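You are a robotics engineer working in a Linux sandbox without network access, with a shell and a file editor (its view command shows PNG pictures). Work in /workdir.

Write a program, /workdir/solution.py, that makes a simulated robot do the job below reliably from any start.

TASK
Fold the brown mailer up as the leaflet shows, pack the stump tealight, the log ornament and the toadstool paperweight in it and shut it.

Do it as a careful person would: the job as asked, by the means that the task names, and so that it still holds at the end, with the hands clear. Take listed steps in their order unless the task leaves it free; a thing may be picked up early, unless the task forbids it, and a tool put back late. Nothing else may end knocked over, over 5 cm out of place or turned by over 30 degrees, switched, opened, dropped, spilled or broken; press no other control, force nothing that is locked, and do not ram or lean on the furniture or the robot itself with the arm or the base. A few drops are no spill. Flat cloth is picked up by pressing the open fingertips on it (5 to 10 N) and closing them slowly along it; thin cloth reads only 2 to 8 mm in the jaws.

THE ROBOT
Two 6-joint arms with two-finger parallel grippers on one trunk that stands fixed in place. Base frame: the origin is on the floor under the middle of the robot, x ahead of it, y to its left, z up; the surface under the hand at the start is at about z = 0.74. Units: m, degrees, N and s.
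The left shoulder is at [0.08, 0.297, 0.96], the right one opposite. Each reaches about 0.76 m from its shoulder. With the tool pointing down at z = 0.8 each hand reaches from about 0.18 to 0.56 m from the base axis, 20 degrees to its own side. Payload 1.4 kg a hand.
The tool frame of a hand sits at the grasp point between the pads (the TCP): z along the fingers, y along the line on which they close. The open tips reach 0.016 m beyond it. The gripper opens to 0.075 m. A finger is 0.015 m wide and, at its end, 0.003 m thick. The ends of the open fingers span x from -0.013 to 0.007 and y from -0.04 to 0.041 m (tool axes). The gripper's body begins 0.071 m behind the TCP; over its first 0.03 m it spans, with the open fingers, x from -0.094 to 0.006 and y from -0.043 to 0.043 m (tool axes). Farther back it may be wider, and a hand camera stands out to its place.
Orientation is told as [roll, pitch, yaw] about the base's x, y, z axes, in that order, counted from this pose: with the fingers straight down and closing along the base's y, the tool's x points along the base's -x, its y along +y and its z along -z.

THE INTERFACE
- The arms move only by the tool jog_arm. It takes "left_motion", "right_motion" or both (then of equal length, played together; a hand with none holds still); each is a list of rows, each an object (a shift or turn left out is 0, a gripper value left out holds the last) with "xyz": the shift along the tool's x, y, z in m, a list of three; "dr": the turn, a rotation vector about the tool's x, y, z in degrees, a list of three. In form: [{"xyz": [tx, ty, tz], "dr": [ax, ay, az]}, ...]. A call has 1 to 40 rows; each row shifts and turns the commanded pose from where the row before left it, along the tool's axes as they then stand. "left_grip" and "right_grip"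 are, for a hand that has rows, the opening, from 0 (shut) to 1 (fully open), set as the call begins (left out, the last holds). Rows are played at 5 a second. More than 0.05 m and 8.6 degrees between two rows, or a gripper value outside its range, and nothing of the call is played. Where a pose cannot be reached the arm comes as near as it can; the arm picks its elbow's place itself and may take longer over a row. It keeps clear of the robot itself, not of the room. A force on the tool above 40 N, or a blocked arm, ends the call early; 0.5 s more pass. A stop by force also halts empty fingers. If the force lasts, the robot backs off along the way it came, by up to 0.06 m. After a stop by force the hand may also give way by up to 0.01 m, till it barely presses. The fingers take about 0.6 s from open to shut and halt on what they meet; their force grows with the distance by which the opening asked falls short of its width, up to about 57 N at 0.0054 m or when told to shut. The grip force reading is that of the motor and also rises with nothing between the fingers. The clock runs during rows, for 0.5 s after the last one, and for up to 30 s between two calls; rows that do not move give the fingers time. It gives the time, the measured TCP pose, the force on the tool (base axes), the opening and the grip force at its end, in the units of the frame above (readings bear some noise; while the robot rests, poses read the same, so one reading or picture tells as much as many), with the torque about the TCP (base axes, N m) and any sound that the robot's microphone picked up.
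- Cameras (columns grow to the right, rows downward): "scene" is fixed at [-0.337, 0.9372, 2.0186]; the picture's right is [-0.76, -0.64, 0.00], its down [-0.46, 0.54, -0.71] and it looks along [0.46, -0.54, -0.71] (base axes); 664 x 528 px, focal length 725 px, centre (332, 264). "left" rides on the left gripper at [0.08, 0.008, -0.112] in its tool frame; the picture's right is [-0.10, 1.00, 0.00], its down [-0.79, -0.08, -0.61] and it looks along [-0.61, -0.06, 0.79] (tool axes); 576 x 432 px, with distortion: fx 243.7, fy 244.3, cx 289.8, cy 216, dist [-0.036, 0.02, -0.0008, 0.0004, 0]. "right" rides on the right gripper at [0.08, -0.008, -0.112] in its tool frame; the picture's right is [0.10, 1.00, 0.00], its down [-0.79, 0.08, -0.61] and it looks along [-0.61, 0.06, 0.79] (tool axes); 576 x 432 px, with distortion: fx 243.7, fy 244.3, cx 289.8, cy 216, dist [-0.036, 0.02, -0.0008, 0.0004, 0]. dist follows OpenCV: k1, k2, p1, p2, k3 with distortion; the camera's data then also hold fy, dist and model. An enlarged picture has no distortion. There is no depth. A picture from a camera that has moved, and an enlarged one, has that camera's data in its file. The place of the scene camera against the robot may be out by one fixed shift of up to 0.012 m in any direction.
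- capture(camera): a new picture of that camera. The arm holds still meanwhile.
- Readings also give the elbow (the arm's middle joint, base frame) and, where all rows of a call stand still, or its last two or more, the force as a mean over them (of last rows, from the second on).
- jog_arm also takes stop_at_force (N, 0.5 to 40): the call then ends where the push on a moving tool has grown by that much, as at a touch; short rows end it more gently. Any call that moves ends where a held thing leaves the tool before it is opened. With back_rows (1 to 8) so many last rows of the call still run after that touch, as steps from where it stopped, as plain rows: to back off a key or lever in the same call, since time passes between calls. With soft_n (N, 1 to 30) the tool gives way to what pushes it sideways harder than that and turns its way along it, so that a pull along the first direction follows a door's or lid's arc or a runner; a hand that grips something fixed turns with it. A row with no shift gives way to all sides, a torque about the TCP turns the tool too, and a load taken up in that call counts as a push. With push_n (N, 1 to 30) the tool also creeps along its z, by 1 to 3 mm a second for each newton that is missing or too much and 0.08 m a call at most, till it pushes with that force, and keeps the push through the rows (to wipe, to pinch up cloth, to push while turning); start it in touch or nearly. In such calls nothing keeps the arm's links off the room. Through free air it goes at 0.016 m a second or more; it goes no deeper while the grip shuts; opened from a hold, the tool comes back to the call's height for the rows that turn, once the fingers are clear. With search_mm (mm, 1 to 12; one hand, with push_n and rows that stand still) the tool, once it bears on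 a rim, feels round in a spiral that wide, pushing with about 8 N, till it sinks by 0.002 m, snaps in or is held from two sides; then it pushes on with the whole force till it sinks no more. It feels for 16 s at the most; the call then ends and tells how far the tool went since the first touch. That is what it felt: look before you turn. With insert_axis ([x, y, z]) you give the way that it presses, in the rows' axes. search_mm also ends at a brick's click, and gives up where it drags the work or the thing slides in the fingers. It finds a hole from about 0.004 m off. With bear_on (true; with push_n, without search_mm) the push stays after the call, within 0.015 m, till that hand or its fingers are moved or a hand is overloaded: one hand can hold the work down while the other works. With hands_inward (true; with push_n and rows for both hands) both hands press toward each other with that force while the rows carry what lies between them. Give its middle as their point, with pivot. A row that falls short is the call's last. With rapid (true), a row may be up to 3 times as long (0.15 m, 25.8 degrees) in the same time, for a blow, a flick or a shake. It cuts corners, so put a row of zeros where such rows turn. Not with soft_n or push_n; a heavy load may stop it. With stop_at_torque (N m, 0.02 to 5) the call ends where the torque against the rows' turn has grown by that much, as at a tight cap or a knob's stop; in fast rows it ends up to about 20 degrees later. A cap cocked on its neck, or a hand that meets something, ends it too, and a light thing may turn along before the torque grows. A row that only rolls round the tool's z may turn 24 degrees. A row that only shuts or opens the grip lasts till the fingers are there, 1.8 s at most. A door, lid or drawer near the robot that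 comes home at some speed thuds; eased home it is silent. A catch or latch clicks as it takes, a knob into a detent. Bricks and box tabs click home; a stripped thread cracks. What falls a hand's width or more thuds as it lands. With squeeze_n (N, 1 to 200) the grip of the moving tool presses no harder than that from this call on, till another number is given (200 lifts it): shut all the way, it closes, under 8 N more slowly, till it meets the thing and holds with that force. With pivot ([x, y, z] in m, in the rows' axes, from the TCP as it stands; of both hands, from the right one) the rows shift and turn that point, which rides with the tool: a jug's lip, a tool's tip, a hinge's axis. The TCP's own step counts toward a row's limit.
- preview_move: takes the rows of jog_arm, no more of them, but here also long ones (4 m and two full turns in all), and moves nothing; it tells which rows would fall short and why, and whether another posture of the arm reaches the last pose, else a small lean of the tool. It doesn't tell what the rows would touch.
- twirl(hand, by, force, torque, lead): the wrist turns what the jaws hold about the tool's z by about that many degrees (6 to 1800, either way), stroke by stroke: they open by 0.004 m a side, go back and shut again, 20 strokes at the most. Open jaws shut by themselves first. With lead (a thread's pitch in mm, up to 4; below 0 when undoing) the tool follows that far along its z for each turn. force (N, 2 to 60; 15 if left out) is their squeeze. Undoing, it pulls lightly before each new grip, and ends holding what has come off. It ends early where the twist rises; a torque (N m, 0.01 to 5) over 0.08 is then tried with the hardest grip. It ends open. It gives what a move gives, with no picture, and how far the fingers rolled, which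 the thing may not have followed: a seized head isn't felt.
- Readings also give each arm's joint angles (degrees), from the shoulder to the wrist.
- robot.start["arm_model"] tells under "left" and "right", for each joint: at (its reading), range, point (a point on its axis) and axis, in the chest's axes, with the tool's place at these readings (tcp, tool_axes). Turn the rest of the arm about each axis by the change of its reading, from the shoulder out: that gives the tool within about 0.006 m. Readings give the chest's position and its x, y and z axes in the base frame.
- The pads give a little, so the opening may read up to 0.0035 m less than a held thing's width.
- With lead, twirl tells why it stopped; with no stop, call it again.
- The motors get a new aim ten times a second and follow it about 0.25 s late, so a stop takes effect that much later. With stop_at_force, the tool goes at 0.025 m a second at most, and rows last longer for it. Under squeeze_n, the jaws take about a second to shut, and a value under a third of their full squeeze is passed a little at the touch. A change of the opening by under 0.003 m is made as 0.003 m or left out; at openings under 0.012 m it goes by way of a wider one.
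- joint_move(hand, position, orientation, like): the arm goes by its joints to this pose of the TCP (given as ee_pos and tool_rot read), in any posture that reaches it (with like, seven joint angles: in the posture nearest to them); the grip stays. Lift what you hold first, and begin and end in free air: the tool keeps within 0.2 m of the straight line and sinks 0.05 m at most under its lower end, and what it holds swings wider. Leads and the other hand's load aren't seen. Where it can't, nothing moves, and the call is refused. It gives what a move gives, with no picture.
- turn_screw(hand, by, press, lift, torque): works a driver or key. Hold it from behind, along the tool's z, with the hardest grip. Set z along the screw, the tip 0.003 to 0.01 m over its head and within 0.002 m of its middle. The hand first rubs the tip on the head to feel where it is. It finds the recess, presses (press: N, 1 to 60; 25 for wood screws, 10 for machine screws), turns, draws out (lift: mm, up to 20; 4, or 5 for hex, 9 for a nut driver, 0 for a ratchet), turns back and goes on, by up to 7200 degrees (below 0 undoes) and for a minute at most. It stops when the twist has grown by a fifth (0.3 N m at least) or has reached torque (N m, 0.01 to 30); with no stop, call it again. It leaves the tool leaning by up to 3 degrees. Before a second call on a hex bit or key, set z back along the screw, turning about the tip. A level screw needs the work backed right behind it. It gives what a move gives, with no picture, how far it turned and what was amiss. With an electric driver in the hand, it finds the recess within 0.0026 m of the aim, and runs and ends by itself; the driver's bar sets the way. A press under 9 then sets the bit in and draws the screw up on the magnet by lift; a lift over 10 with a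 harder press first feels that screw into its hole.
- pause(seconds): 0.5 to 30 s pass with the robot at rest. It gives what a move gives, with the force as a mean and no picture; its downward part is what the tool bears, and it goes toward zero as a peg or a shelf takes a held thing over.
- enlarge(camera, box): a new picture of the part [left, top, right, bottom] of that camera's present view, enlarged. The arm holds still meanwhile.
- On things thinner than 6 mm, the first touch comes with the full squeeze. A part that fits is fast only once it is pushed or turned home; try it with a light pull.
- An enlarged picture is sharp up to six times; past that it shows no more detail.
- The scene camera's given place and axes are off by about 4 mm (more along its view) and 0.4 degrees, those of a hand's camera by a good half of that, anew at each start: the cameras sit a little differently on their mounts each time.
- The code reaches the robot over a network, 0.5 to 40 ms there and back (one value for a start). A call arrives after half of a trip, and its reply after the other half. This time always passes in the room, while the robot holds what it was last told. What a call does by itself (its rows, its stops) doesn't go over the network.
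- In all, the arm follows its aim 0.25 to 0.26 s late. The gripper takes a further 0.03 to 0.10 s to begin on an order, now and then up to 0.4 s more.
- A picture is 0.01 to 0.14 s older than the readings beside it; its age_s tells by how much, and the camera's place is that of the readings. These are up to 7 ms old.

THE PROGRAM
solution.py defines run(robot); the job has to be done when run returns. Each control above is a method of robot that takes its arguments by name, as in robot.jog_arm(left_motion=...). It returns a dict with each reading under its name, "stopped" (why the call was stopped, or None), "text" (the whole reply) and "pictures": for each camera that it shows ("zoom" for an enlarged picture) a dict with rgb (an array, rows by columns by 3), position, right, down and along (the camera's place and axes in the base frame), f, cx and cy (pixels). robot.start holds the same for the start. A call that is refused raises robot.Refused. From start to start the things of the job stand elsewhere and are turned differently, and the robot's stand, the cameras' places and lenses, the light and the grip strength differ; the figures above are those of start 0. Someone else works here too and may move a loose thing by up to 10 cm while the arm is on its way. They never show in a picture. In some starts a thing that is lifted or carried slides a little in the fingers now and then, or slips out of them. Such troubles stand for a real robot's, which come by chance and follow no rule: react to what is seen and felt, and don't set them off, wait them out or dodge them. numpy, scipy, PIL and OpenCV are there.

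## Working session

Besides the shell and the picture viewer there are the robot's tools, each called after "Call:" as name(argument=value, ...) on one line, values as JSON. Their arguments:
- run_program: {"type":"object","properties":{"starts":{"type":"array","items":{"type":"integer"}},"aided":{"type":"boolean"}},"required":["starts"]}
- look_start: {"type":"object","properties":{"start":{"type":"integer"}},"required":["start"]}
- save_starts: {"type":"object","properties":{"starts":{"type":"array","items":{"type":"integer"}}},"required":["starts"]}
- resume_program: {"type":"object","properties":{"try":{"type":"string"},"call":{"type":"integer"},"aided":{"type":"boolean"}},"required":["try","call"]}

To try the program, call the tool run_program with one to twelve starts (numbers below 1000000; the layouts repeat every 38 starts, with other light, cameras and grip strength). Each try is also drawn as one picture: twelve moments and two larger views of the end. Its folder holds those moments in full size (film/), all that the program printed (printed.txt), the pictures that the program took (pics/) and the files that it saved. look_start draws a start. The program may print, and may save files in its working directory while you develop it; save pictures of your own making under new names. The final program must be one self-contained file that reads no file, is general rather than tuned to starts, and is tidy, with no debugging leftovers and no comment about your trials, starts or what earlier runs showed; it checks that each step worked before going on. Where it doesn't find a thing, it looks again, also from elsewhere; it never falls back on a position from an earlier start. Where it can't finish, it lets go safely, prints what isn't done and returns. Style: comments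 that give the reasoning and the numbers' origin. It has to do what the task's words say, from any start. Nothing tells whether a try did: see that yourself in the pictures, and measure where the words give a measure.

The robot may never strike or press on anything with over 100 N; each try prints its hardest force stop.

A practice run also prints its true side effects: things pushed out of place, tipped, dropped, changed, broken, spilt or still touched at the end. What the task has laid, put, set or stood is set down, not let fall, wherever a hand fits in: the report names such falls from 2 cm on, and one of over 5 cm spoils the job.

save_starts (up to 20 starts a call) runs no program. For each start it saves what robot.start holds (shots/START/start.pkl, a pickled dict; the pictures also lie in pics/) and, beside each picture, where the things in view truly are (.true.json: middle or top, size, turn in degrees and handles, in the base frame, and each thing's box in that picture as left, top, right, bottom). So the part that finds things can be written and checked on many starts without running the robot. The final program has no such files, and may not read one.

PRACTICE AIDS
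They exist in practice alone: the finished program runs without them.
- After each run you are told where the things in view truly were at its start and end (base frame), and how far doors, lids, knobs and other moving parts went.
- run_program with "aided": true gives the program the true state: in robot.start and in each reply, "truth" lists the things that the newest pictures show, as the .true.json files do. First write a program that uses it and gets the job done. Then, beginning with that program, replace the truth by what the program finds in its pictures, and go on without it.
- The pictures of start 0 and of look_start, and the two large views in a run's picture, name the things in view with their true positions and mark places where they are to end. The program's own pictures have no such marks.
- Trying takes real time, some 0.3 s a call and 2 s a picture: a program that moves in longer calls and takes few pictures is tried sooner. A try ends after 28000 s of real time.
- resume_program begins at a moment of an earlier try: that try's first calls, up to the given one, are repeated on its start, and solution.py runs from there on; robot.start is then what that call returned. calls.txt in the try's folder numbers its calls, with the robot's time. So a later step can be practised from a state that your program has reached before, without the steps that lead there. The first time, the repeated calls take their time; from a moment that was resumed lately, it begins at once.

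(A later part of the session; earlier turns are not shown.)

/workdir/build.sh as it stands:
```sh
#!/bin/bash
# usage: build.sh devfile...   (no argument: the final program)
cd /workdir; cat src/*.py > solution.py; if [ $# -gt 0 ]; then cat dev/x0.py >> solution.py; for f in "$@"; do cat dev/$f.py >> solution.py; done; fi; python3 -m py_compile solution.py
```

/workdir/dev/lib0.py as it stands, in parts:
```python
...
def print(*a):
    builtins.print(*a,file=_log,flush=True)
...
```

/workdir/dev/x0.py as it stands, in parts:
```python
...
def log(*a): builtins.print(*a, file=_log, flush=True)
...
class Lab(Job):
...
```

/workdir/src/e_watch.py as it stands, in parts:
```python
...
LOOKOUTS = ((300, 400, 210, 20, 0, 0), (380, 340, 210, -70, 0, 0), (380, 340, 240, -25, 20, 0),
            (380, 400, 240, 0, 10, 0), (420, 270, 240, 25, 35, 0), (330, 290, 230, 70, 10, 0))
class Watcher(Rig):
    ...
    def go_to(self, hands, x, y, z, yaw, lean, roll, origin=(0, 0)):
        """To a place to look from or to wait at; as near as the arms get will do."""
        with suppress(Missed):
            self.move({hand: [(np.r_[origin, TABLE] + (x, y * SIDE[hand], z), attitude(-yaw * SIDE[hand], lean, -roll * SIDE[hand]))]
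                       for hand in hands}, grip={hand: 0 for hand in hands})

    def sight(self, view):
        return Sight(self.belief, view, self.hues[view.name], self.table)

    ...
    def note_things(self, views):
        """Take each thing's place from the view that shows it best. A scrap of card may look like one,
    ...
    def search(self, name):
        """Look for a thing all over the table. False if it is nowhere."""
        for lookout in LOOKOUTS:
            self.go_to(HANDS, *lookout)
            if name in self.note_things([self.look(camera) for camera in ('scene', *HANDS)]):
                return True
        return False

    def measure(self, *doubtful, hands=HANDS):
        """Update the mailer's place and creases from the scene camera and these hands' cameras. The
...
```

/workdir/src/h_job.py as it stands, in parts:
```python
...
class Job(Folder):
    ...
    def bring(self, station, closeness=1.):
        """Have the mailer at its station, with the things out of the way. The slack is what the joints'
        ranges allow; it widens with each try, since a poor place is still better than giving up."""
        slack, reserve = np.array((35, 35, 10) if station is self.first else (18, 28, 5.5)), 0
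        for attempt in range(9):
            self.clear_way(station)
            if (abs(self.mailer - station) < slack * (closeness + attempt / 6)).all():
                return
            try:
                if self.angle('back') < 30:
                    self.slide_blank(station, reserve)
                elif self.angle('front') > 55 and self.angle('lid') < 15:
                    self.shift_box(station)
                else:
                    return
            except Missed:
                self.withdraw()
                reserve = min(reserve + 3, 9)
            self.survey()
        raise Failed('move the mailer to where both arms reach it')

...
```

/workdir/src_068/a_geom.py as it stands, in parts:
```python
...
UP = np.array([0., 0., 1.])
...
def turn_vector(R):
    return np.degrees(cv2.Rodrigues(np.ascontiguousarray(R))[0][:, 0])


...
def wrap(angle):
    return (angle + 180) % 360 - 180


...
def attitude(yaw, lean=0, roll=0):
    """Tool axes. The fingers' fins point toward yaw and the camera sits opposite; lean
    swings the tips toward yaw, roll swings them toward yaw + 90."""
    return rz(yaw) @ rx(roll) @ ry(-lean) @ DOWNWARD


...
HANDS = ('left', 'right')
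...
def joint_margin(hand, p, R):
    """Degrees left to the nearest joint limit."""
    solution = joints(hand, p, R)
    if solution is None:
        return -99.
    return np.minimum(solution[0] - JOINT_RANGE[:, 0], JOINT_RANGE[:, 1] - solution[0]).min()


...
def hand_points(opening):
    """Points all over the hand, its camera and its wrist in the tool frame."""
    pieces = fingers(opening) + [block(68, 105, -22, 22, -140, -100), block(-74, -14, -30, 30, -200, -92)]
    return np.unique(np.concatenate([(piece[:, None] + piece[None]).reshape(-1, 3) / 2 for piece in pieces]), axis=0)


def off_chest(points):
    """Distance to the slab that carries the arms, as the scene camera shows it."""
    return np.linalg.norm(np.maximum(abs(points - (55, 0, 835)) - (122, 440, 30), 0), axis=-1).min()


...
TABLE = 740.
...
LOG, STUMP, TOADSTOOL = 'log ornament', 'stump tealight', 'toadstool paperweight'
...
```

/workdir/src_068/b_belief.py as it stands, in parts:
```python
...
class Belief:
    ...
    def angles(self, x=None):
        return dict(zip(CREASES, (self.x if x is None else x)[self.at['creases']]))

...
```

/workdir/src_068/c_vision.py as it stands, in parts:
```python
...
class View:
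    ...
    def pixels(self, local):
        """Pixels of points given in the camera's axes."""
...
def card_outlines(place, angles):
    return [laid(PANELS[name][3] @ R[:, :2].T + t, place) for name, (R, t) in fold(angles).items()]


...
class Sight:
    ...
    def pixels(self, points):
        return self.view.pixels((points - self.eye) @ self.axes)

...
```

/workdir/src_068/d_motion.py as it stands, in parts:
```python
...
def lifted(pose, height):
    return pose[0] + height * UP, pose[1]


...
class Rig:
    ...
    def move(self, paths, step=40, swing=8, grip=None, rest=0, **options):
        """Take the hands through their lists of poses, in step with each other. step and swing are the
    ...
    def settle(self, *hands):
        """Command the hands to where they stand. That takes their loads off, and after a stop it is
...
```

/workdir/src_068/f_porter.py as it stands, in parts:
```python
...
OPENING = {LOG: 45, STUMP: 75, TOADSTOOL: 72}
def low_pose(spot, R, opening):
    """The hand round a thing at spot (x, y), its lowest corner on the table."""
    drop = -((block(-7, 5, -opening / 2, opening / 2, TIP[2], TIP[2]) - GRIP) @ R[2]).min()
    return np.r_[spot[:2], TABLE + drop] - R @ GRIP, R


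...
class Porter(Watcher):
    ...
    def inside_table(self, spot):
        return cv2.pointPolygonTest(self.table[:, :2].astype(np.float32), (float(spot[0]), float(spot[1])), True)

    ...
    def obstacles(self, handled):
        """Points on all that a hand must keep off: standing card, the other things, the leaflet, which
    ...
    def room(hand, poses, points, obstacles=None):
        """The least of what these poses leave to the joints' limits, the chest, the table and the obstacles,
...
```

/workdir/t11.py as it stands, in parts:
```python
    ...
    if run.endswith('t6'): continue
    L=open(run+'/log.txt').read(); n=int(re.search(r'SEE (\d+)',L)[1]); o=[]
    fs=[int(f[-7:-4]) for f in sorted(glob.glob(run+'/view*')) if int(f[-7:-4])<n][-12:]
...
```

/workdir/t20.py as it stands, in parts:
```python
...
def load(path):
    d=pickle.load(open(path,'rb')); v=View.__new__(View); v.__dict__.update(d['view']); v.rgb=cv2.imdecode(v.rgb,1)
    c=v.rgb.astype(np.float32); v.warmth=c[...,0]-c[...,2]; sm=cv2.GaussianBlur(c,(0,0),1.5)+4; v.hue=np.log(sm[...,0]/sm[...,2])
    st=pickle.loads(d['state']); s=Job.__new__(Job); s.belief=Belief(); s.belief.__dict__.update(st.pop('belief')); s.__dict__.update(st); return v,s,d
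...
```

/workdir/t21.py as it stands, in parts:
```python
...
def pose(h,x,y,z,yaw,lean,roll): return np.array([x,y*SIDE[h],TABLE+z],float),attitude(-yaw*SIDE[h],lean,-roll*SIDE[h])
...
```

```bash
cd /workdir && grep -n "def seat_side" -B3 -A32 src/g_fold.py; grep -B5 -A2 "out of reach" runs/071_start1037/log.txt runs/071_start1044/log.txt -h | cut -c1-330 | sed -E 's/(fe|be)[+-]:-?[0-9]+ ?//g'; grep -A14 "SEE 141" runs/071_start1034/log.txt | cut -c1-200
```

```text
413-                self.move({hand: [self.over_side(hand, 62, down)]}, step=8, rest=3)
414-        self.move({hand: [self.over_side(hand, 63, 4)]}, step=20)
415-
416:    def seat_side(self, hand):
417-        """The tabs click while the wall's top is still 10 degrees short of level. It goes on down once
418-        the fingers no longer squeeze it."""
419-        self.move({}, grip={hand: 17}, rest=2)
420-        self.move({hand: [self.over_side(hand, 62, 24)]}, step=12, rest=2)
421-        self.seated.add(hand)
422-        self.move({hand: [self.over_side(hand, 63, 4)]}, step=20)
423-
424-    def lock_side(self, hand, locked, _):
425-        """Roll an inner wall down and press it home. locked tells whether its tabs have clicked."""
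426-        end = END[hand]
427-        way_out = [self.over_side(hand, 68), self.over_side(hand, 135), self.at(hand, -40, 190, 140, 30, 20, 10)]
428-        with self.front_clamped(OTHER[hand]):
429-            if locked() and self.angle('outer' + end) > 80:
430-                self.move({hand: way_out[::-1]}, grip={hand: 30}, step=25)
431-            else:
432-                if self.angle('back') < 82:
433-                    self.straighten_back(hand)
434-                if self.side_angles(hand)[1] < 55:
435-                    self.crease_top(hand)
436-                self.roll_side(hand)
437-                try:
438-                    self.press_side(hand, locked)
439-                finally:                    # the click counts even if the move was stopped after it
440-                    if locked():
441-                        self.expect({panel + end: 90 for panel in ('outer', 'top', 'inner', 'front ear', 'back ear')} | {'back': 88}, 2)
442-            if locked():
443-                self.seat_side(hand)
444-            self.move({}, grip={hand: 30}, rest=2)
445-            self.move({hand: way_out}, step=25)
446-
447-    # -------------------------------------------------------------------- the lid
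448-
  379s press_side:254 R (32,95,22)>(35,90,29) F(3,-3,-3) w10.7 | F:89 B:86 o+:90 t+:69 i+:111 o-:44 (431,9,-89,0)
  382s press_side:255 R (-43,145,-63)>(28,88,15) F(9,-8,-30) w10.5 | F:89 B:86 o+:90 t+:70 i+:110 o-:44 (431,9,-89,0)
!! #256 jog_arm 4 heard: click, click
  383s press_side:256 R (-43,145,-63)>(30,87,13) F(5,-3,-24) w12.0 | F:89 B:86 o+:90 t+:81 i+:99 o-:44 (431,9,-89,0)
  385s press_side:257 R (22,101,2)>(36,91,22) F(4,-3,-6) w11.8 | F:89 B:86 o+:90 t+:82 i+:99 o-:44 (431,9,-89,0)
!! #258 jog_arm 2 right hand out of reach, approached as far as the arm can: row 1 (row 1: the arm can't take that pose from this posture; short by 0.0 m and 7.0 degrees)
  387s seat_side:259 R (37,91,23)>(37,91,23) F(0,0,0) w16.8 | F:89 B:88 o+:90 t+:82 i+:98 o-:44 (431,9,-89,0)
!! WITHDRAW ['lock_side:1791', 'seat_side:1767', 'move:2161', 'move:854']
--
  369s press_side:248 R (32,95,22)>(36,90,26) F(3,-3,-3) w11.1 | F:89 B:85 o+:90 t+:70 i+:110 o-:43 (433,-4,-88,0)
  371s press_side:249 R (-46,143,-64)>(30,91,14) F(10,-7,-28) w10.7 | F:89 B:85 o+:90 t+:71 i+:110 o-:43 (433,-4,-88,0)
!! #250 jog_arm 4 heard: click, click
  373s press_side:250 R (-46,143,-64)>(32,91,14) F(4,-3,-24) w11.4 | F:90 B:85 o+:90 t+:82 i+:98 o-:43 (433,-4,-88,0)
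  374s press_side:251 R (21,101,2)>(36,90,20) F(2,-1,-5) w12.0 | F:90 B:85 o+:90 t+:82 i+:98 o-:43 (433,-4,-88,0)
!! #252 jog_arm 2 right hand out of reach, approached as far as the arm can: row 1 (row 1: the arm can't take that pose from this posture; short by 0.0 m and 6.0 degrees)
  377s seat_side:253 R (37,91,20)>(37,91,20) F(0,0,0) w17.0 | F:90 B:88 o+:90 t+:82 i+:97 o-:43 (433,-4,-88,0)
!! WITHDRAW ['lock_side:1791', 'seat_side:1767', 'move:2161', 'move:854']
--
  444s press_side:298 L (32,95,22)>(35,89,27) F(2,-2,-3) w10.7 | F:90 o+:90 t+:94 i+:86 o-:90 t-:68 i-:111 (439,-7,-91,0)
  447s press_side:299 L (-43,146,-65)>(28,89,14) F(8,-4,-28) w10.4 | F:90 o+:90 t+:94 i+:86 o-:90 t-:69 i-:111 (439,-7,-90,0)
!! #300 jog_arm 4 heard: click, click
  448s press_side:300 L (-43,146,-65)>(30,89,12) F(4,-3,-26) w11.4 | F:90 o+:90 t+:94 i+:86 o-:90 t-:87 i-:93 (439,-7,-90,0)
  450s press_side:301 L (22,102,1)>(34,89,20) F(3,-2,-7) w12.0 | F:90 o+:90 t+:94 i+:86 o-:90 t-:89 i-:92 (439,-7,-90,0)
!! #302 jog_arm 2 left hand out of reach, approached as far as the arm can: row 1 (row 1: the arm can't take that pose from this posture; short by 0.0 m and 6.0 degrees)
  453s seat_side:303 L (35,89,22)>(35,89,22) F(0,0,1) w17.0 | F:90 o+:90 t+:94 i+:86 o-:90 t-:88 i-:92 (439,-6,-90,0)
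!! WITHDRAW ['lock_side:1791', 'seat_side:1767', 'move:2161', 'move:854']
SEE 141  0.34 0.45 0.55 card97 (380,-23,-6) moved (-2,-1,0) B=100/89 be+=-38/-35 be-=-36/-35 | err B:10 lid:7
TRY fold the front wall up 0 143
  164s front_wall:144 L (-10,24,18)>(-10,24,16) F(-2,3,2) w0.0 R (60,150,60)>(58,150,59) F(1,0,0) w0.0 | F:21 B:82 lid:-7 be+:-35 be-:-35 (383,-15,-6,0)
  168s front_wall:145 L (-63,54,-52)>(-12,23,5) F(1,-1,-22) w0.0 | F:21 B:80 lid:-7 be+:-35 be-:-35 (383,-15,-6,0)
  169s front_wall:146 R (60,99,7)>(60,100,8) F(0,-1,0) w0.0 | F:21 B:80 lid:-7 be+:-35 be-:-35 (383,-15,-6,0)
  173s front_wall:147 R (55,23,39)>(61,30,40) F(1,-4,-2) w0.0 | F:121 B:80 lid:-7 be+:-35 be-:-35 (383,-15,-6,0)
  174s overbend:148 R (51,17,19)>(60,21,32) F(1,-6,-6) w0.0 | F:136 B:80 lid:-7 fe+:-2 be+:-35 fe-:-2 be-:-35 (383,-15,-6,0)
  175s overbend:149 R (46,18,-1)>(60,19,28) F(1,-6,-6) w0.0 | F:141 B:80 lid:-7 fe+:-13 be+:-35 fe-:-13 be-:-35 (383,-15,-6,0)
  176s overbend:150 R (40,23,-25)>(59,16,24) F(2,-7,-12) w0.0 | F:146 B:80 lid:-7 fe+:-25 be+:-35 fe-:-25 be-:-35 (383,-15,-6,0)
  179s overbend:151 R (60,72,43)>(60,71,39) F(0,0,0) w0.0 | F:79 B:80 lid:-7 fe+:-10 be+:-35 fe-:-10 be-:-35 (383,-15,-6,0)
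  181s front_wall:152 R (0,230,140)>(2,228,140) F(-2,1,0) w0.0 | F:79 B:80 lid:-7 fe+:-10 be+:-35 fe-:-10 be-:-35 (383,-15,-6,0)
  183s front_wall:153 L (-10,-15,80)>(-12,-13,75) F(-1,1,1) w0.0 | F:79 B:80 lid:-7 fe+:-10 fe-:-10 be-:-35 (383,-15,-6,0)
  188s stand_by:154 L (-53,216,200)>(-51,214,201) F(-2,-1,0) w0.0 R (-7,222,200)>(-5,221,197) F(-1,-1,0) w0.0 | F:79 B:80 lid:-7 fe+:-10 be+:-35 fe-:-10 be-:-35 (383,-15,-6,0)
SEE 155  0.33 0.34 0.42 card95 (381,-22,-6) moved (1,1,0) F=89/79 fe+=-9/-10 fe-=-12/-10 | err F:10 B:21 lid:7
  190s go_to:158 R (-42,384,192)>(-40,382,193) F(3,1,1) w0.0 | F:79 B:80 lid:-7 be+:-35 fe-:-10 be-:-35 (383,-15,-6,0)
```

```bash
cd /workdir && grep -h "^SEE" runs/0{61,67,71}_start*/log.txt | python3 -c "
import sys,re,collections
L=list(sys.stdin); c=collections.Counter(); sh=[]
for l in L:
    e=dict(re.findall(r'(\S+?):(-?\d+)',l.split('| err')[1])); sh.append(int(re.search(r'card(\d+)',l)[1]))
    for k,v in e.items():
        if abs(int(v))>=10: c[k]+=1
print(len(L),c,sorted(sh)[:25])"
for f in runs/0{61,67,71}_start*/log.txt; do grep "^SEE" $f | grep "be+=" | head -1 | grep -oE "B=[0-9]+/[0-9?]+" | tr '\n' ' '; done; echo
for f in runs/0{61,67,71}_start*/log.txt; do grep "^SEE" $f | grep "fe+=" | head -1 | sed -E 's/.* (F=[0-9]+\/[0-9?]+).*err (.*)/\1 [\2]/' | tr '\n' ' '; done; echo
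cat > t24.py <<'E'
exec(open('t20.py').read().split("if __name__")[0])
def redo(run,n,*doubt,k=3,pre=None,pic=False):
    run=glob.glob('runs/'+run+'*')[0]; L=[load('%s/view%03d.pkl'%(run,n+i)) for i in range(k)]; s=L[0][1]; it=iter([l[0] for l in L])
    s.look=lambda *a:next(it); s.scene_box=lambda *a:None
    if pre: s.belief=pre
    shares=[]; ob=s.observe; s.observe=lambda *a,**kw:shares.append(round(float(ob(*a,**kw)),2))
    views,share=s.measure(*doubt); tr=L[-1][2]['angles']
    print(n,doubt,shares,'%.2f'%share,' '.join('%s %d/%d'%(k,v,tr.get(k,0)) for k,v in s.belief.angles().items() if abs(v-tr.get(k,0))>4))
    ims=[]
    for v in views:
        im=(255*np.clip(v.rgb/255.*1.3,0,1)**.8).astype(np.uint8)[...,::-1].copy(); g=s.sight(v); im[~g.valid]//=2
        for o in card_outlines(s.mailer,s.belief.angles()): cv2.polylines(im,[g.pixels(o).astype(np.int32)],True,(0,255,0),1)
        ims.append(cv2.resize(im,(480,370),interpolation=cv2.INTER_AREA))
    return s,np.hstack(ims)
if __name__=='__main__':
    r='071_start1034'; E=('back ear+','back ear-')
    _,a=redo(r,141,'back',*E); redo(r,141,'back','lid',*E)
    redo(r,155,'front','front ear+','front ear-'); redo(r,155,'back','front','front ear+','front ear-')
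    _,b=redo(r,166); _,c=redo(r,166,'back'); redo(r,166,'front','back','lid',*E,'front ear+','front ear-')
    cv2.imwrite('v/a.png',np.vstack([a,b]))
E
python3 t24.py
```

```text
863 Counter({'be-': 152, 'be+': 121, 'fe-': 85, 'fe+': 50, 't+': 36, 'i+': 33, 'B': 25, 'o+': 18, 'i-': 13, 't-': 10, 'F': 6, 'tuck': 1}) [81, 82, 83, 86, 89, 90, 90, 90, 91, 91, 92, 92, 92, 92, 92, 92, 92, 92, 92, 92, 92, 93, 93, 93, 93]
B=87/86 B=86/84 B=84/86 B=85/85 B=86/86 B=86/88 B=86/85 B=84/83 B=85/84 B=87/86 B=87/82 B=85/85 B=86/85 B=82/87 B=79/80 B=84/84 B=85/88 B=79/78 B=82/85 B=86/86 B=80/75 B=88/89 B=85/86 B=78/80 B=84/86 B=82/86 B=85/86 B=100/89 B=83/86 B=83/84 B=84/85 B=82/87 B=83/85 
F=82/82 [B:9] F=79/81 [B:9] F=79/82 [] F=80/78 [] F=76/78 [B:9] F=92/82 [F:10 lid:6] F=74/78 [B:8] F=79/78 [] F=76/79 [fe+:6] F=72/75 [B:13 fe+:-9] F=84/84 [B:11] F=75/78 [B:6] F=91/81 [F:10 B:6] F=79/82 [] F=83/79 [lid:7 be+:8] F=81/83 [B:8] F=80/82 [] F=76/79 [lid:6] F=83/82 [] F=80/79 [fe-:-6] F=78/81 [B:10 be+:19] F=75/79 [B:6] F=79/78 [] F=92/81 [F:11 lid:8] F=74/78 [lid:6] F=81/82 [fe+:-7] F=79/82 [] F=89/79 [F:10 B:21 lid:7] F=89/83 [F:7] F=85/81 [be+:6] F=81/82 [] F=90/81 [F:9] F=81/78 [] 
141 ('back', 'back ear+', 'back ear-') [0.34, 0.45, 0.55] 0.98 back 99/89 lid 0/-6
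141 ('back', 'lid', 'back ear+', 'back ear-') [0.42, 0.46, 0.52] 0.98 lid 10/-6
155 ('front', 'front ear+', 'front ear-') [0.33, 0.34, 0.42] 0.95 front 89/79 back 100/80 lid 0/-6 back ear+ -39/-35
155 ('back', 'front', 'front ear+', 'front ear-') [0.55, 0.47, 0.49] 0.96 front 88/79 lid 0/-6 front ear- -14/-10
166 () [0.41, 0.37, 0.31] 0.84 front 88/79 back 103/80 lid 0/-6
166 ('back',) [0.45, 0.56, 0.49] 0.98 front 84/79 back 75/80 lid 0/-6 back ear+ -39/-35 back ear- -39/-35
166 ('front', 'back', 'lid', 'back ear+', 'back ear-', 'front ear+', 'front ear-') [0.46, 0.62, 0.63] 0.99 
```

View /workdir/v/a.png

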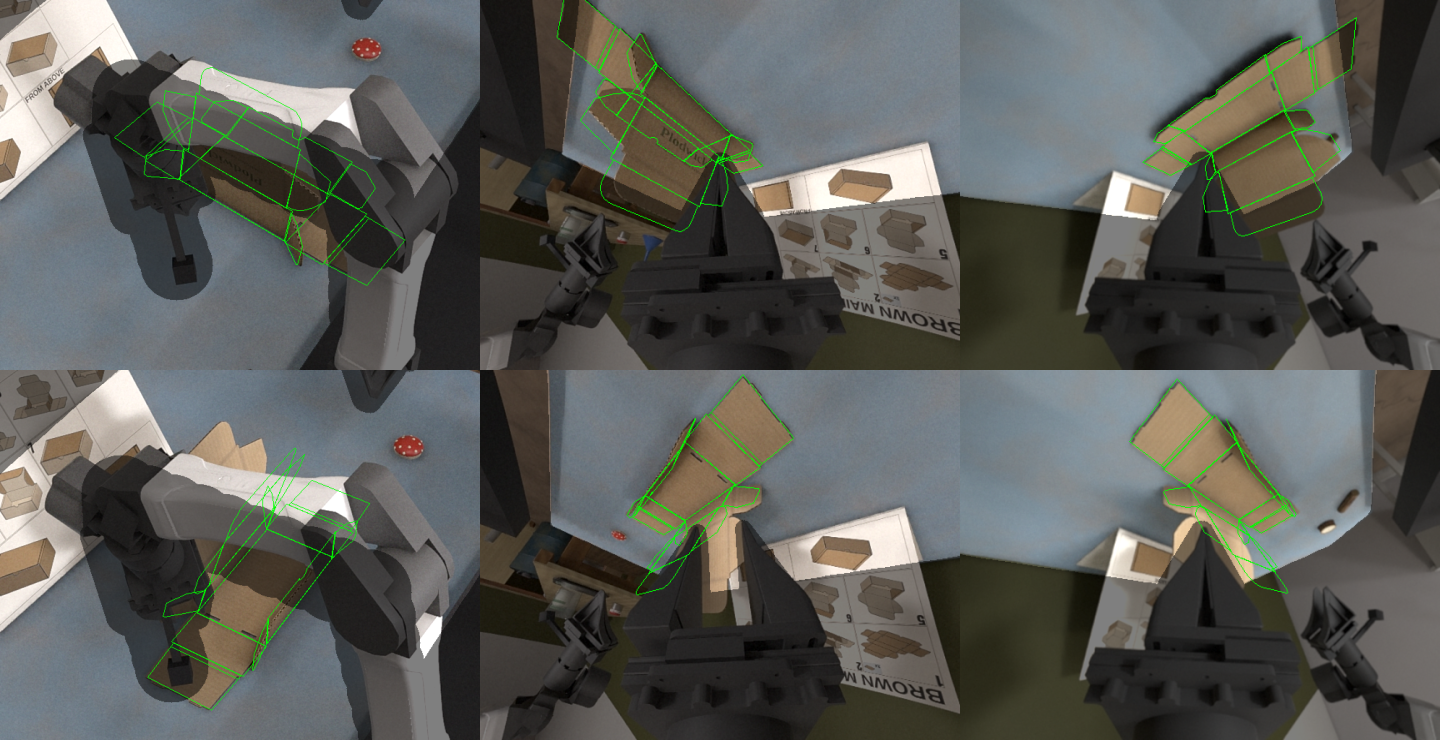

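```bash
cd /workdir && cat > t25.py <<'E'
exec(open('t20.py').read().split("if __name__")[0])
import re
from multiprocessing import Pool
def meas(run,n,*doubt):
    L=[load('%s/view%03d.pkl'%(run,n+i)) for i in range(3)]; s=L[0][1]; it=iter([l[0] for l in L]); s.look=lambda *a:next(it); s.scene_box=lambda *a:None
    _,share=s.measure(*doubt); tr=L[-1][2]['angles']; a=s.belief.angles()
    return [100*share,a['front']-tr['front'],a['back']-tr['back'],a['back']+a['lid']*.7-tr['back']-tr['lid']*.7]
def one(run):
    t=open(run+'/log.txt').read(); i=t.find('shift_box')
    if i<0: return None
    n=int(re.search(r'SEE (\d+)',t[i:])[1])
    return meas(run,n)+meas(run,n,'front','back')+meas(run,n,'front','back','lid')
with Pool(4) as p: R=np.array([r for r in p.map(one,sorted(glob.glob('runs/067_*')+glob.glob('runs/071_*'))) if r])
np.set_printoptions(precision=0); print(R.round().astype(int)); print(abs(R).mean(0))
E
time python3 t25.py
cat > t26.py <<'E'
exec(open('t20.py').read().split("if __name__")[0])
run='runs/071_start1032'; v,s,d=load(run+'/view050.pkl'); s.note_things([v]); print(s.things, min(x for x in range(100,600,5) if s.inside_table((x,283))>0))
pl=s.things[LOG]; pts=hand_points(45); ob=s.obstacles(LOG)
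for way in (pl[2],pl[2]+180):
  for lean in (15,0,-15,30):
    o=''
    for roll in (-32,-24,-16,16,24,32):
        p,R=low_pose(pl,attitude(way,lean,roll),45); o+=' | r%d j%d c%d t%d'%(roll,min(joint_margin('left',p,R),joint_margin('left',p+70*UP,R)),min(off_chest(pts@R.T+p),off_chest(pts@R.T+p+70*UP)),(pts[pts[:,2]<-40]@R[2]).min()+p[2]-TABLE)
    print(int(wrap(way)),lean,o)
print('feasible ways by x (opening 60)'); pts=hand_points(60)
for y in (100,283,400):
  for x in (205,212,220,228,236):
    print(y,x,[(w,max((round(s.room('left',(q:=low_pose((x,y),attitude(w,l,r),60),lifted(q,70)),pts)),l,r) for l in (15,0,30,-15,45,-30,-22) for r in (0,-8,8,-16,16,-24,24))[0]) for w in range(0,91,15)])
E
python3 t26.py
```

```text
[[ 97   5  -1  -1  97   2  -1  -1  97   2   0  -1]
 [ 96  -5  -4  -1  96  -5  -4  -1  99   0  -1   0]
 [ 98   5  -4   0  96  -3  -4   0  97  -3   0   0]
 [ 97  -2  10  12  98   3  -3   0  98   3   0   0]
 [ 97  -4  -1   2  96  -5  -4   0  97  -5   0   0]
 [ 97  -3  -4   0  97  -3  -4   0  98  -3   0   0]
 [ 99   0  -1   0  99   0  -1   0  99   0   0   0]
 [ 98  -2  -1  -1  98  -2  -1  -1  98  -2  -1  -1]
 [ 96  -2  10  12  99   3  -3  -1  99   3   0  -1]
 [ 98  -1  -2   1  98  -1  -2   1  98  -1   0   0]
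 [ 97  -2  -2   0  95  -5  -2   0  94  -5   0   0]
 [ 99  10  -3   2  99  -3  -3   3  99  -3  -1  -1]
 [ 94  -6  -3   0  98   3  -4   0  98   3  -1 -25]
 [ 96  -2  -3   0  96  -2  -3   0  96  -2   0  -1]
 [ 97  -4  -1   1  97  -4  -1   1  99   2   1   0]
 [ 84   9  23  28  96  -3  -5   0  98  -2   0   0]
 [ 99   3  -3  -1  98  -2  -3  -1  98  -2   0  -1]
 [ 98   4  -4  -1  96  -3  -4  -1  97  -3  -1  -1]
 [ 96  -3  -1  -1  95  -3  -1  -1  95  -3  -1  -1]
 [ 98   4  -4   0  98   3  -4   0  99   3  -1   0]
 [ 99   0  -2   0  99  -1  -2   0  99  -1  -1  -1]]
[97.  4.  4.  3. 97.  3.  3.  1. 98.  2.  0.  2.]
real	0m48.963s
user	1m35.696s
sys	0m0.669s
Traceback (most recent call last):
  File "/workdir/t26.py", line 2, in <module>
    run='runs/071_start1032'; v,s,d=load(run+'/view050.pkl'); s.note_things([v]); print(s.things, min(x for x in range(100,600,5) if s.inside_table((x,283))>0))
                                    ~~~~^^^^^^^^^^^^^^^^^^^^
  File "<string>", line 5, in load
FileNotFoundError: [Errno 2] No such file or directory: 'runs/071_start1032/view050.pkl'
```

```bash
cd /workdir && sed -i 's/view050/view051/' t26.py && python3 t26.py
```

```text
{'toadstool paperweight': array([ 262.8, -388.2,    0. ]), 'log ornament': array([215.6, 281.8,  72.5]), 'stump tealight': array([354.8, 132.8,   0. ])} 150
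72 15  | r-32 j-16 c0 t38 | r-24 j-9 c0 t44 | r-16 j-2 c0 t50 | r16 j28 c0 t50 | r24 j28 c9 t44 | r32 j21 c12 t38
72 0  | r-32 j-8 c0 t40 | r-24 j-3 c0 t47 | r-16 j2 c0 t52 | r16 j30 c11 t52 | r24 j28 c12 t47 | r32 j22 c12 t40
72 -15  | r-32 j5 c0 t27 | r-24 j8 c0 t33 | r-16 j12 c0 t37 | r16 j33 c11 t37 | r24 j27 c12 t33 | r32 j21 c13 t27
72 30  | r-32 j-13 c0 t33 | r-24 j-6 c0 t39 | r-16 j0 c0 t44 | r16 j20 c0 t44 | r24 j21 c0 t39 | r32 j20 c0 t33
-107 15  | r-32 j19 c14 t38 | r-24 j19 c13 t44 | r-16 j18 c2 t50 | r16 j0 c0 t50 | r24 j-6 c0 t44 | r32 j-12 c0 t38
-107 0  | r-32 j22 c11 t40 | r-24 j28 c0 t47 | r-16 j28 c0 t52 | r16 j-2 c0 t52 | r24 j-9 c0 t47 | r32 j-99 c0 t40
-107 -15  | r-32 j23 c0 t27 | r-24 j29 c0 t33 | r-16 j29 c0 t37 | r16 j2 c0 t37 | r24 j-3 c0 t33 | r32 j-8 c0 t27
-107 30  | r-32 j11 c14 t33 | r-24 j8 c13 t39 | r-16 j5 c12 t44 | r16 j-16 c0 t44 | r24 j-25 c0 t39 | r32 j-37 c0 t33
feasible ways by x (opening 60)
100 205 [(0, -12), (15, -19), (30, -25), (45, -30), (60, -30), (75, -30), (90, -30)]
100 212 [(0, -5), (15, -12), (30, -19), (45, -23), (60, -26), (75, -27), (90, -27)]
100 220 [(0, 2), (15, -4), (30, -11), (45, -15), (60, -18), (75, -19), (90, -19)]
100 228 [(0, 5), (15, 3), (30, -3), (45, -7), (60, -10), (75, -11), (90, -11)]
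100 236 [(0, 9), (15, 10), (30, 5), (45, 1), (60, -2), (75, -3), (90, -3)]
283 205 [(0, -12), (15, -19), (30, -25), (45, -30), (60, -30), (75, -30), (90, -30)]
283 212 [(0, -5), (15, -12), (30, -19), (45, -23), (60, -26), (75, -27), (90, -27)]
283 220 [(0, 2), (15, -4), (30, -11), (45, -15), (60, -18), (75, -19), (90, -19)]
283 228 [(0, 5), (15, 4), (30, -3), (45, -7), (60, -10), (75, -11), (90, -11)]
283 236 [(0, 9), (15, 10), (30, 5), (45, 1), (60, -2), (75, -3), (90, -3)]
400 205 [(0, -12), (15, -19), (30, -25), (45, -30), (60, -30), (75, -30), (90, -30)]
400 212 [(0, -5), (15, -12), (30, -18), (45, -23), (60, -26), (75, -27), (90, -27)]
400 220 [(0, 3), (15, -4), (30, -11), (45, -15), (60, -18), (75, -19), (90, -19)]
400 228 [(0, 7), (15, 4), (30, -3), (45, -7), (60, -10), (75, -11), (90, -11)]
400 236 [(0, 9), (15, 10), (30, 5), (45, 1), (60, -2), (75, -3), (90, -3)]
```

```bash
cd /workdir && cat > t27.py <<'E'
exec(open('t20.py').read().split("if __name__")[0])
def up(pose,h,s): return pose[0]+(s*max(0,h-16),0,h),pose[1]
for name,ways in ((LOG,range(0,180,15)),(STUMP,None)):
  op=OPENING[name]; pts=hand_points(op)
  for x in (196,204,212,220,228,236):
    for s in (0,.7):
      def best(ws): return max((round(Porter.room('left',[up(low_pose((x,283),attitude(w,l,r),op),h,s) for h in (0,26,70)],pts)),r) for w in ws for l in (15,0,30,-15,-30) for r in ((0,-8,8,-16,16,-24,24,-32,32) if name==LOG else (0,)))
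      print(name[:3],x,s,' '.join('%d/%d'%best((w,w+180)) for w in ways) if ways else best(range(0,360,20)))
E
python3 t27.py; cat resume.sh; grep -E "take|travel" runs/071_start1032/log.txt | cut -c1-40
```

```text
log 196 0 -21/24 -26/32 -30/32 -30/32 -30/32 -30/32 -30/32 -30/32 -30/32 -30/32 -30/32 -26/8
log 196 0.7 -11/0 -10/8 -15/8 -20/16 -22/32 -22/32 -23/32 -22/-32 -22/-32 -20/-16 -15/-8 -10/-8
log 204 0 -13/16 -18/32 -23/32 -24/-32 -26/-32 -27/32 -27/32 -27/32 -26/32 -24/32 -23/16 -18/-32
log 204 0.7 -6/0 -3/8 -8/8 -14/24 -16/24 -17/32 -16/32 -17/32 -16/-24 -14/-8 -8/-8 -3/-8
log 212 0 -5/8 -10/32 -15/32 -16/-32 -18/-32 -19/32 -19/32 -19/32 -18/32 -16/32 -15/-24 -10/-32
log 212 0.7 -3/0 1/16 -1/8 -6/16 -9/24 -10/32 -9/32 -10/32 -9/-24 -6/-8 -1/-8 1/-8
log 220 0 2/0 -2/32 -7/32 -8/-32 -10/-32 -11/32 -11/32 -11/32 -10/32 -9/-32 -7/-24 -2/-32
log 220 0.7 2/0 5/16 6/8 2/8 -2/24 -3/32 -2/32 -3/32 -2/-16 2/-8 6/-8 5/-8
log 228 0 5/0 5/16 1/24 -1/32 -2/-32 -3/32 -3/32 -3/32 -3/-32 -1/-32 1/-24 5/-8
log 228 0.7 5/0 10/8 10/8 9/8 6/16 5/32 6/32 5/-32 6/-16 9/-8 10/-8 10/-8
log 236 0 9/0 10/8 8/8 6/32 4/32 5/-32 5/32 5/32 4/-24 6/-32 8/-8 10/-8
log 236 0.7 9/0 10/8 10/8 10/8 10/24 10/32 10/32 10/-24 10/-24 10/-8 10/-8 10/-8
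stu 196 0 (-21, 0)
stu 196 0.7 (-11, 0)
stu 204 0 (-13, 0)
stu 204 0.7 (-6, 0)
stu 212 0 (-5, 0)
stu 212 0.7 (-3, 0)
stu 220 0 (2, 0)
stu 220 0.7 (2, 0)
stu 228 0 (5, 0)
stu 228 0.7 (5, 0)
stu 236 0 (9, 0)
stu 236 0.7 (9, 0)
#!/bin/bash
# usage: resume.sh runprefix mark|callnumber devfile...
cd /workdir; r=$(ls -d runs/$1* | head -1); m=$2; shift; shift; ./build.sh "$@"
python3 - <<F
import zlib,base64,pickle
if '$m'.isdigit():
    f=open('$r/states.pkl','rb'); b=None
    while True:
        try: n,x=pickle.load(f)
        except EOFError: break
        if n==int('$m'): b=x
else: b=open('$r/mark_$m.pkl','rb').read()
open('solution.py','a').write('\nSTATE=%r\n'%base64.b64encode(zlib.compress(b)))
print('$r','call',pickle.loads(b)['call'])
F
  38s travel:47 L (210,327,66)>(210,326,
  39s take:49 L (211,326,27)>(211,324,29
  40s take:50 L (211,326,27)>(210,325,26
!! WITHDRAW ['park:1314', 'take:1260', '
```

```bash
cd /workdir && cat > dev/x71.py <<'E'

def run(robot):
    s = Lab(robot); s.settle(*HANDS); hand = 'left'
    s.go_to(HANDS, *LOOKOUTS[0]); s.move({hand: [(np.array([300., 283, 850]), attitude(40, 0, 0))]}, grip={hand: 45})
    pts = hand_points(45)
    for way, lean, roll in ((72, 0, 24), (72, 0, 16), (90, 0, 24), (45, -15, 16), (0, -15, 0), (0, -30, 0), (72, 0, 0)):
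        for h in (0, 26, 70):
            last = None
            for x in range(262, 170, -4):
                q, Q = lifted(low_pose((x, 283), attitude(way, lean, roll), 45), h); p, R = s.command[hand]
                r = robot.preview_move(left_motion=[{'xyz': (R.T @ (q - p) / 1000).tolist(), 'dr': turn_vector(R.T @ Q).tolist()}])
                t = r['text'].split('\n')[0]
                if last is None: log('   first', t[:120])
                last = t
                if 'short' in t and 'no row' not in t.lower() and 'none' not in t.lower(): break
            log(way, lean, roll, 'h', h, 'x', x, 'chest', round(off_chest(pts @ Q.T + q)), t[:200])
E
./build.sh x71
```

```text
(no output)
```

Call:
run_program(starts=[1032], aided=true)

```text
start 1032: the program ran to its end; ended at 7 s after 429 calls; force stops 0; side effects: none; picture: runs/072_start1032/film.png
truly, at the start (base frame, m): brown mailer middle [0.319, -0.148, 0.741], turned -53.0 degrees; stump tealight middle [0.359, 0.133, 0.75], turned -81.0 degrees; brown mailer inside top [0.322, -0.145, 0.743], turned -53.0 degrees; log ornament middle [0.292, 0.24, 0.75], turned -110.0 degrees; toadstool paperweight middle [0.267, -0.382, 0.75], turned 165.0 degrees; brown mailer right wall top middle [0.413, -0.272, 0.741], turned to 0.0 degrees (shut 90.0, open 0.0); brown mailer right outer wall middle [0.393, -0.246, 0.741], turned to -0.0 degrees (shut 90.0, open 0.0); brown mailer right inner wall middle [0.432, -0.298, 0.741], turned to 0.0 degrees (shut 90.0, open 0.0); brown mailer right front ear middle [0.322, -0.288, 0.741], turned to -0.0 degrees (shut 90.0, open 0.0); brown mailer left lid wing middle [0.389, 0.035, 0.741], turned to 0.0 degrees (shut 90.0, open 0.0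); brown mailer left back ear middle [0.316, -0.008, 0.741], turned to 0.0 degrees (shut 90.0, open 0.0); brown mailer right back ear middle [0.453, -0.189, 0.741], turned to 0.0 degrees (shut 90.0, open 0.0); brown mailer left inner wall middle [0.206, 0.003, 0.741], turned to 0.0 degrees (shut 90.0, open 0.0); brown mailer left wall top middle [0.225, -0.023, 0.741], turned to 0.0 degrees (shut 90.0, open 0.0); brown mailer front wall middle [0.252, -0.198, 0.741], turned to 0.0 degrees (shut 90.0, open 0.0); brown mailer left outer wall middle [0.245, -0.049, 0.741], turned to -0.0 degrees (shut 90.0, open 0.0)
truly, at the end (base frame, m): brown mailer middle [0.319, -0.148, 0.741], turned -53.0 degrees; stump tealight middle [0.359, 0.133, 0.75], turned -81.0 degrees; brown mailer inside top [0.322, -0.145, 0.743], turned -53.0 degrees; log ornament middle [0.292, 0.24, 0.75], turned -110.0 degrees; toadstool paperweight middle [0.267, -0.382, 0.75], turned 165.0 degrees; brown mailer right front ear middle [0.322, -0.288, 0.741], turned to -0.0 degrees (shut 90.0, open 0.0); brown mailer right inner wall middle [0.432, -0.298, 0.741], turned to 0.0 degrees (shut 90.0, open 0.0); brown mailer right wall top middle [0.413, -0.272, 0.741], turned to 0.0 degrees (shut 90.0, open 0.0); brown mailer right outer wall middle [0.393, -0.246, 0.741], turned to -0.0 degrees (shut 90.0, open 0.0); brown mailer left lid wing middle [0.389, 0.035, 0.741], turned to 0.0 degrees (shut 90.0, open 0.0); brown mailer front wall middle [0.252, -0.198, 0.741], turned to 0.0 degrees (shut 90.0, open 0.0); brown mailer left back ear middle [0.316, -0.008, 0.741], turned to 0.0 degrees (shut 90.0, open 0.0); brown mailer left inner wall middle [0.206, 0.003, 0.741], turned to 0.0 degrees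 (shut 90.0, open 0.0); brown mailer right back ear middle [0.453, -0.189, 0.741], turned to 0.0 degrees (shut 90.0, open 0.0); brown mailer left wall top middle [0.225, -0.023, 0.741], turned to 0.0 degrees (shut 90.0, open 0.0); brown mailer left outer wall middle [0.245, -0.049, 0.741], turned to -0.0 degrees (shut 90.0, open 0.0)
truly, parts that move: brown mailer right wall top turns from 90 (shut) to 0 (open) degrees: 0 at the start, 0 to 0 on the way, 0 at the end; brown mailer right outer wall turns from 90 (shut) to 0 (open) degrees: -0 at the start, -0 to -0 on the way, -0 at the end; brown mailer right inner wall turns from 90 (shut) to 0 (open) degrees: 0 at the start, 0 to 0 on the way, 0 at the end; brown mailer right front ear turns from 90 (shut) to 0 (open) degrees: -0 at the start, -0 to -0 on the way, -0 at the end; brown mailer left lid wing turns from 90 (shut) to 0 (open) degrees: 0 at the start, 0 to 0 on the way, 0 at the end; brown mailer left back ear turns from 90 (shut) to 0 (open) degrees: 0 at the start, 0 to 0 on the way, 0 at the end; brown mailer right back ear turns from 90 (shut) to 0 (open) degrees: 0 at the start, 0 to 0 on the way, 0 at the end; brown mailer left inner wall turns from 90 (shut) to 0 (open) degrees: 0 at the start, 0 to 0 on the way, 0 at the end
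```

```bash
cd /workdir && cp final_068.py solution.py; grep -v "first" runs/072_start1032/log.txt | cut -c1-190; grep first runs/072_start1032/log.txt | sort | uniq -c
```

```text
  4s go_to:3 L (300,400,192)>(300,400,192) F(1,0,0) w0.0 R (300,400,192)>(301,399,192) F(2,0,1) w0.0 |  (319,-148,-53,0)
  6s run:4 L (300,283,92)>(302,283,93) F(-3,-1,0) w44.9 |  (319,-148,-53,0)
72 0 24 h 0 x 182 chest 0 left hand would fall short: row 1 (row 1: the arm would meet the robot's body; short by 0.004 m and 1.0 degrees; no clear posture reaches the last pose from here; i
72 0 24 h 26 x 186 chest 0 left hand would fall short: row 1 (row 1: the arm would meet the robot's body; short by 0.005 m and 1.0 degrees; no clear posture reaches the last pose from here)
72 0 24 h 70 x 186 chest 0 left hand would fall short: row 1 (row 1: the arm would meet the robot's body; short by 0.006 m and 2.0 degrees; no clear posture reaches the last pose from here)
72 0 16 h 0 x 190 chest 0 left hand would fall short: row 1 (row 1: the arm would meet the robot's body; short by 0.003 m and 1.0 degrees; no clear posture reaches the last pose from here; i
72 0 16 h 26 x 190 chest 0 left hand would fall short: row 1 (row 1: the arm would meet the robot's body; short by 0.005 m and 1.0 degrees; no clear posture reaches the last pose from here; 
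72 0 16 h 70 x 186 chest 0 left hand would fall short: row 1 (row 1: the arm would meet the robot's body; short by 0.006 m and 2.0 degrees; no clear posture reaches the last pose from here)
90 0 24 h 0 x 178 chest 0 left hand would fall short: row 1 (row 1: the arm would meet the robot's body; short by 0.008 m and 3.0 degrees; no clear posture reaches the last pose from here; i
90 0 24 h 26 x 182 chest 0 left hand would fall short: row 1 (row 1: the arm would meet the robot's body; short by 0.007 m and 3.0 degrees; no clear posture reaches the last pose from here)
90 0 24 h 70 x 186 chest 0 left hand would fall short: row 1 (row 1: the arm would meet the robot's body; short by 0.004 m and 2.0 degrees; no clear posture reaches the last pose from here)
45 -15 16 h 0 x 178 chest 0 left hand would fall short: row 1 (row 1: the arm would meet the robot's body; short by 0.005 m and 1.0 degrees; no clear posture reaches the last pose from here;
45 -15 16 h 26 x 182 chest 0 left hand would fall short: row 1 (row 1: the arm would meet the robot's body; short by 0.005 m and 1.0 degrees; no clear posture reaches the last pose from here
45 -15 16 h 70 x 186 chest 0 left hand would fall short: row 1 (row 1: the arm would meet the robot's body; short by 0.003 m and 1.0 degrees; no clear posture reaches the last pose from here
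0 -15 0 h 0 x 174 chest 4 every row is in reach
0 -15 0 h 26 x 178 chest 2 left hand would fall short: row 1 (row 1: the arm would meet the robot's body; short by 0.012 m and 4.0 degrees; no clear posture reaches the last pose from here; 
0 -15 0 h 70 x 190 chest 4 left hand would fall short: row 1 (row 1: the arm would meet the robot's body; short by 0.005 m and 2.0 degrees; no clear posture reaches the last pose from here; 
0 -30 0 h 0 x 174 chest 15 every row is in reach
0 -30 0 h 26 x 174 chest 6 every row is in reach
0 -30 0 h 70 x 174 chest 0 every row is in reach
72 0 0 h 0 x 206 chest 0 left hand would fall short: row 1 (row 1: the arm would meet the robot's body; short by 0.007 m and 2.0 degrees; no clear posture reaches the last pose from here; it
72 0 0 h 26 x 206 chest 0 left hand would fall short: row 1 (row 1: the arm would meet the robot's body; short by 0.006 m and 2.0 degrees; no clear posture reaches the last pose from here; i
72 0 0 h 70 x 198 chest 0 left hand would fall short: row 1 (row 1: the arm would meet the robot's body; short by 0.004 m and 1.0 degrees; no clear posture reaches the last pose from here; i
     21    first every row is in reach
```

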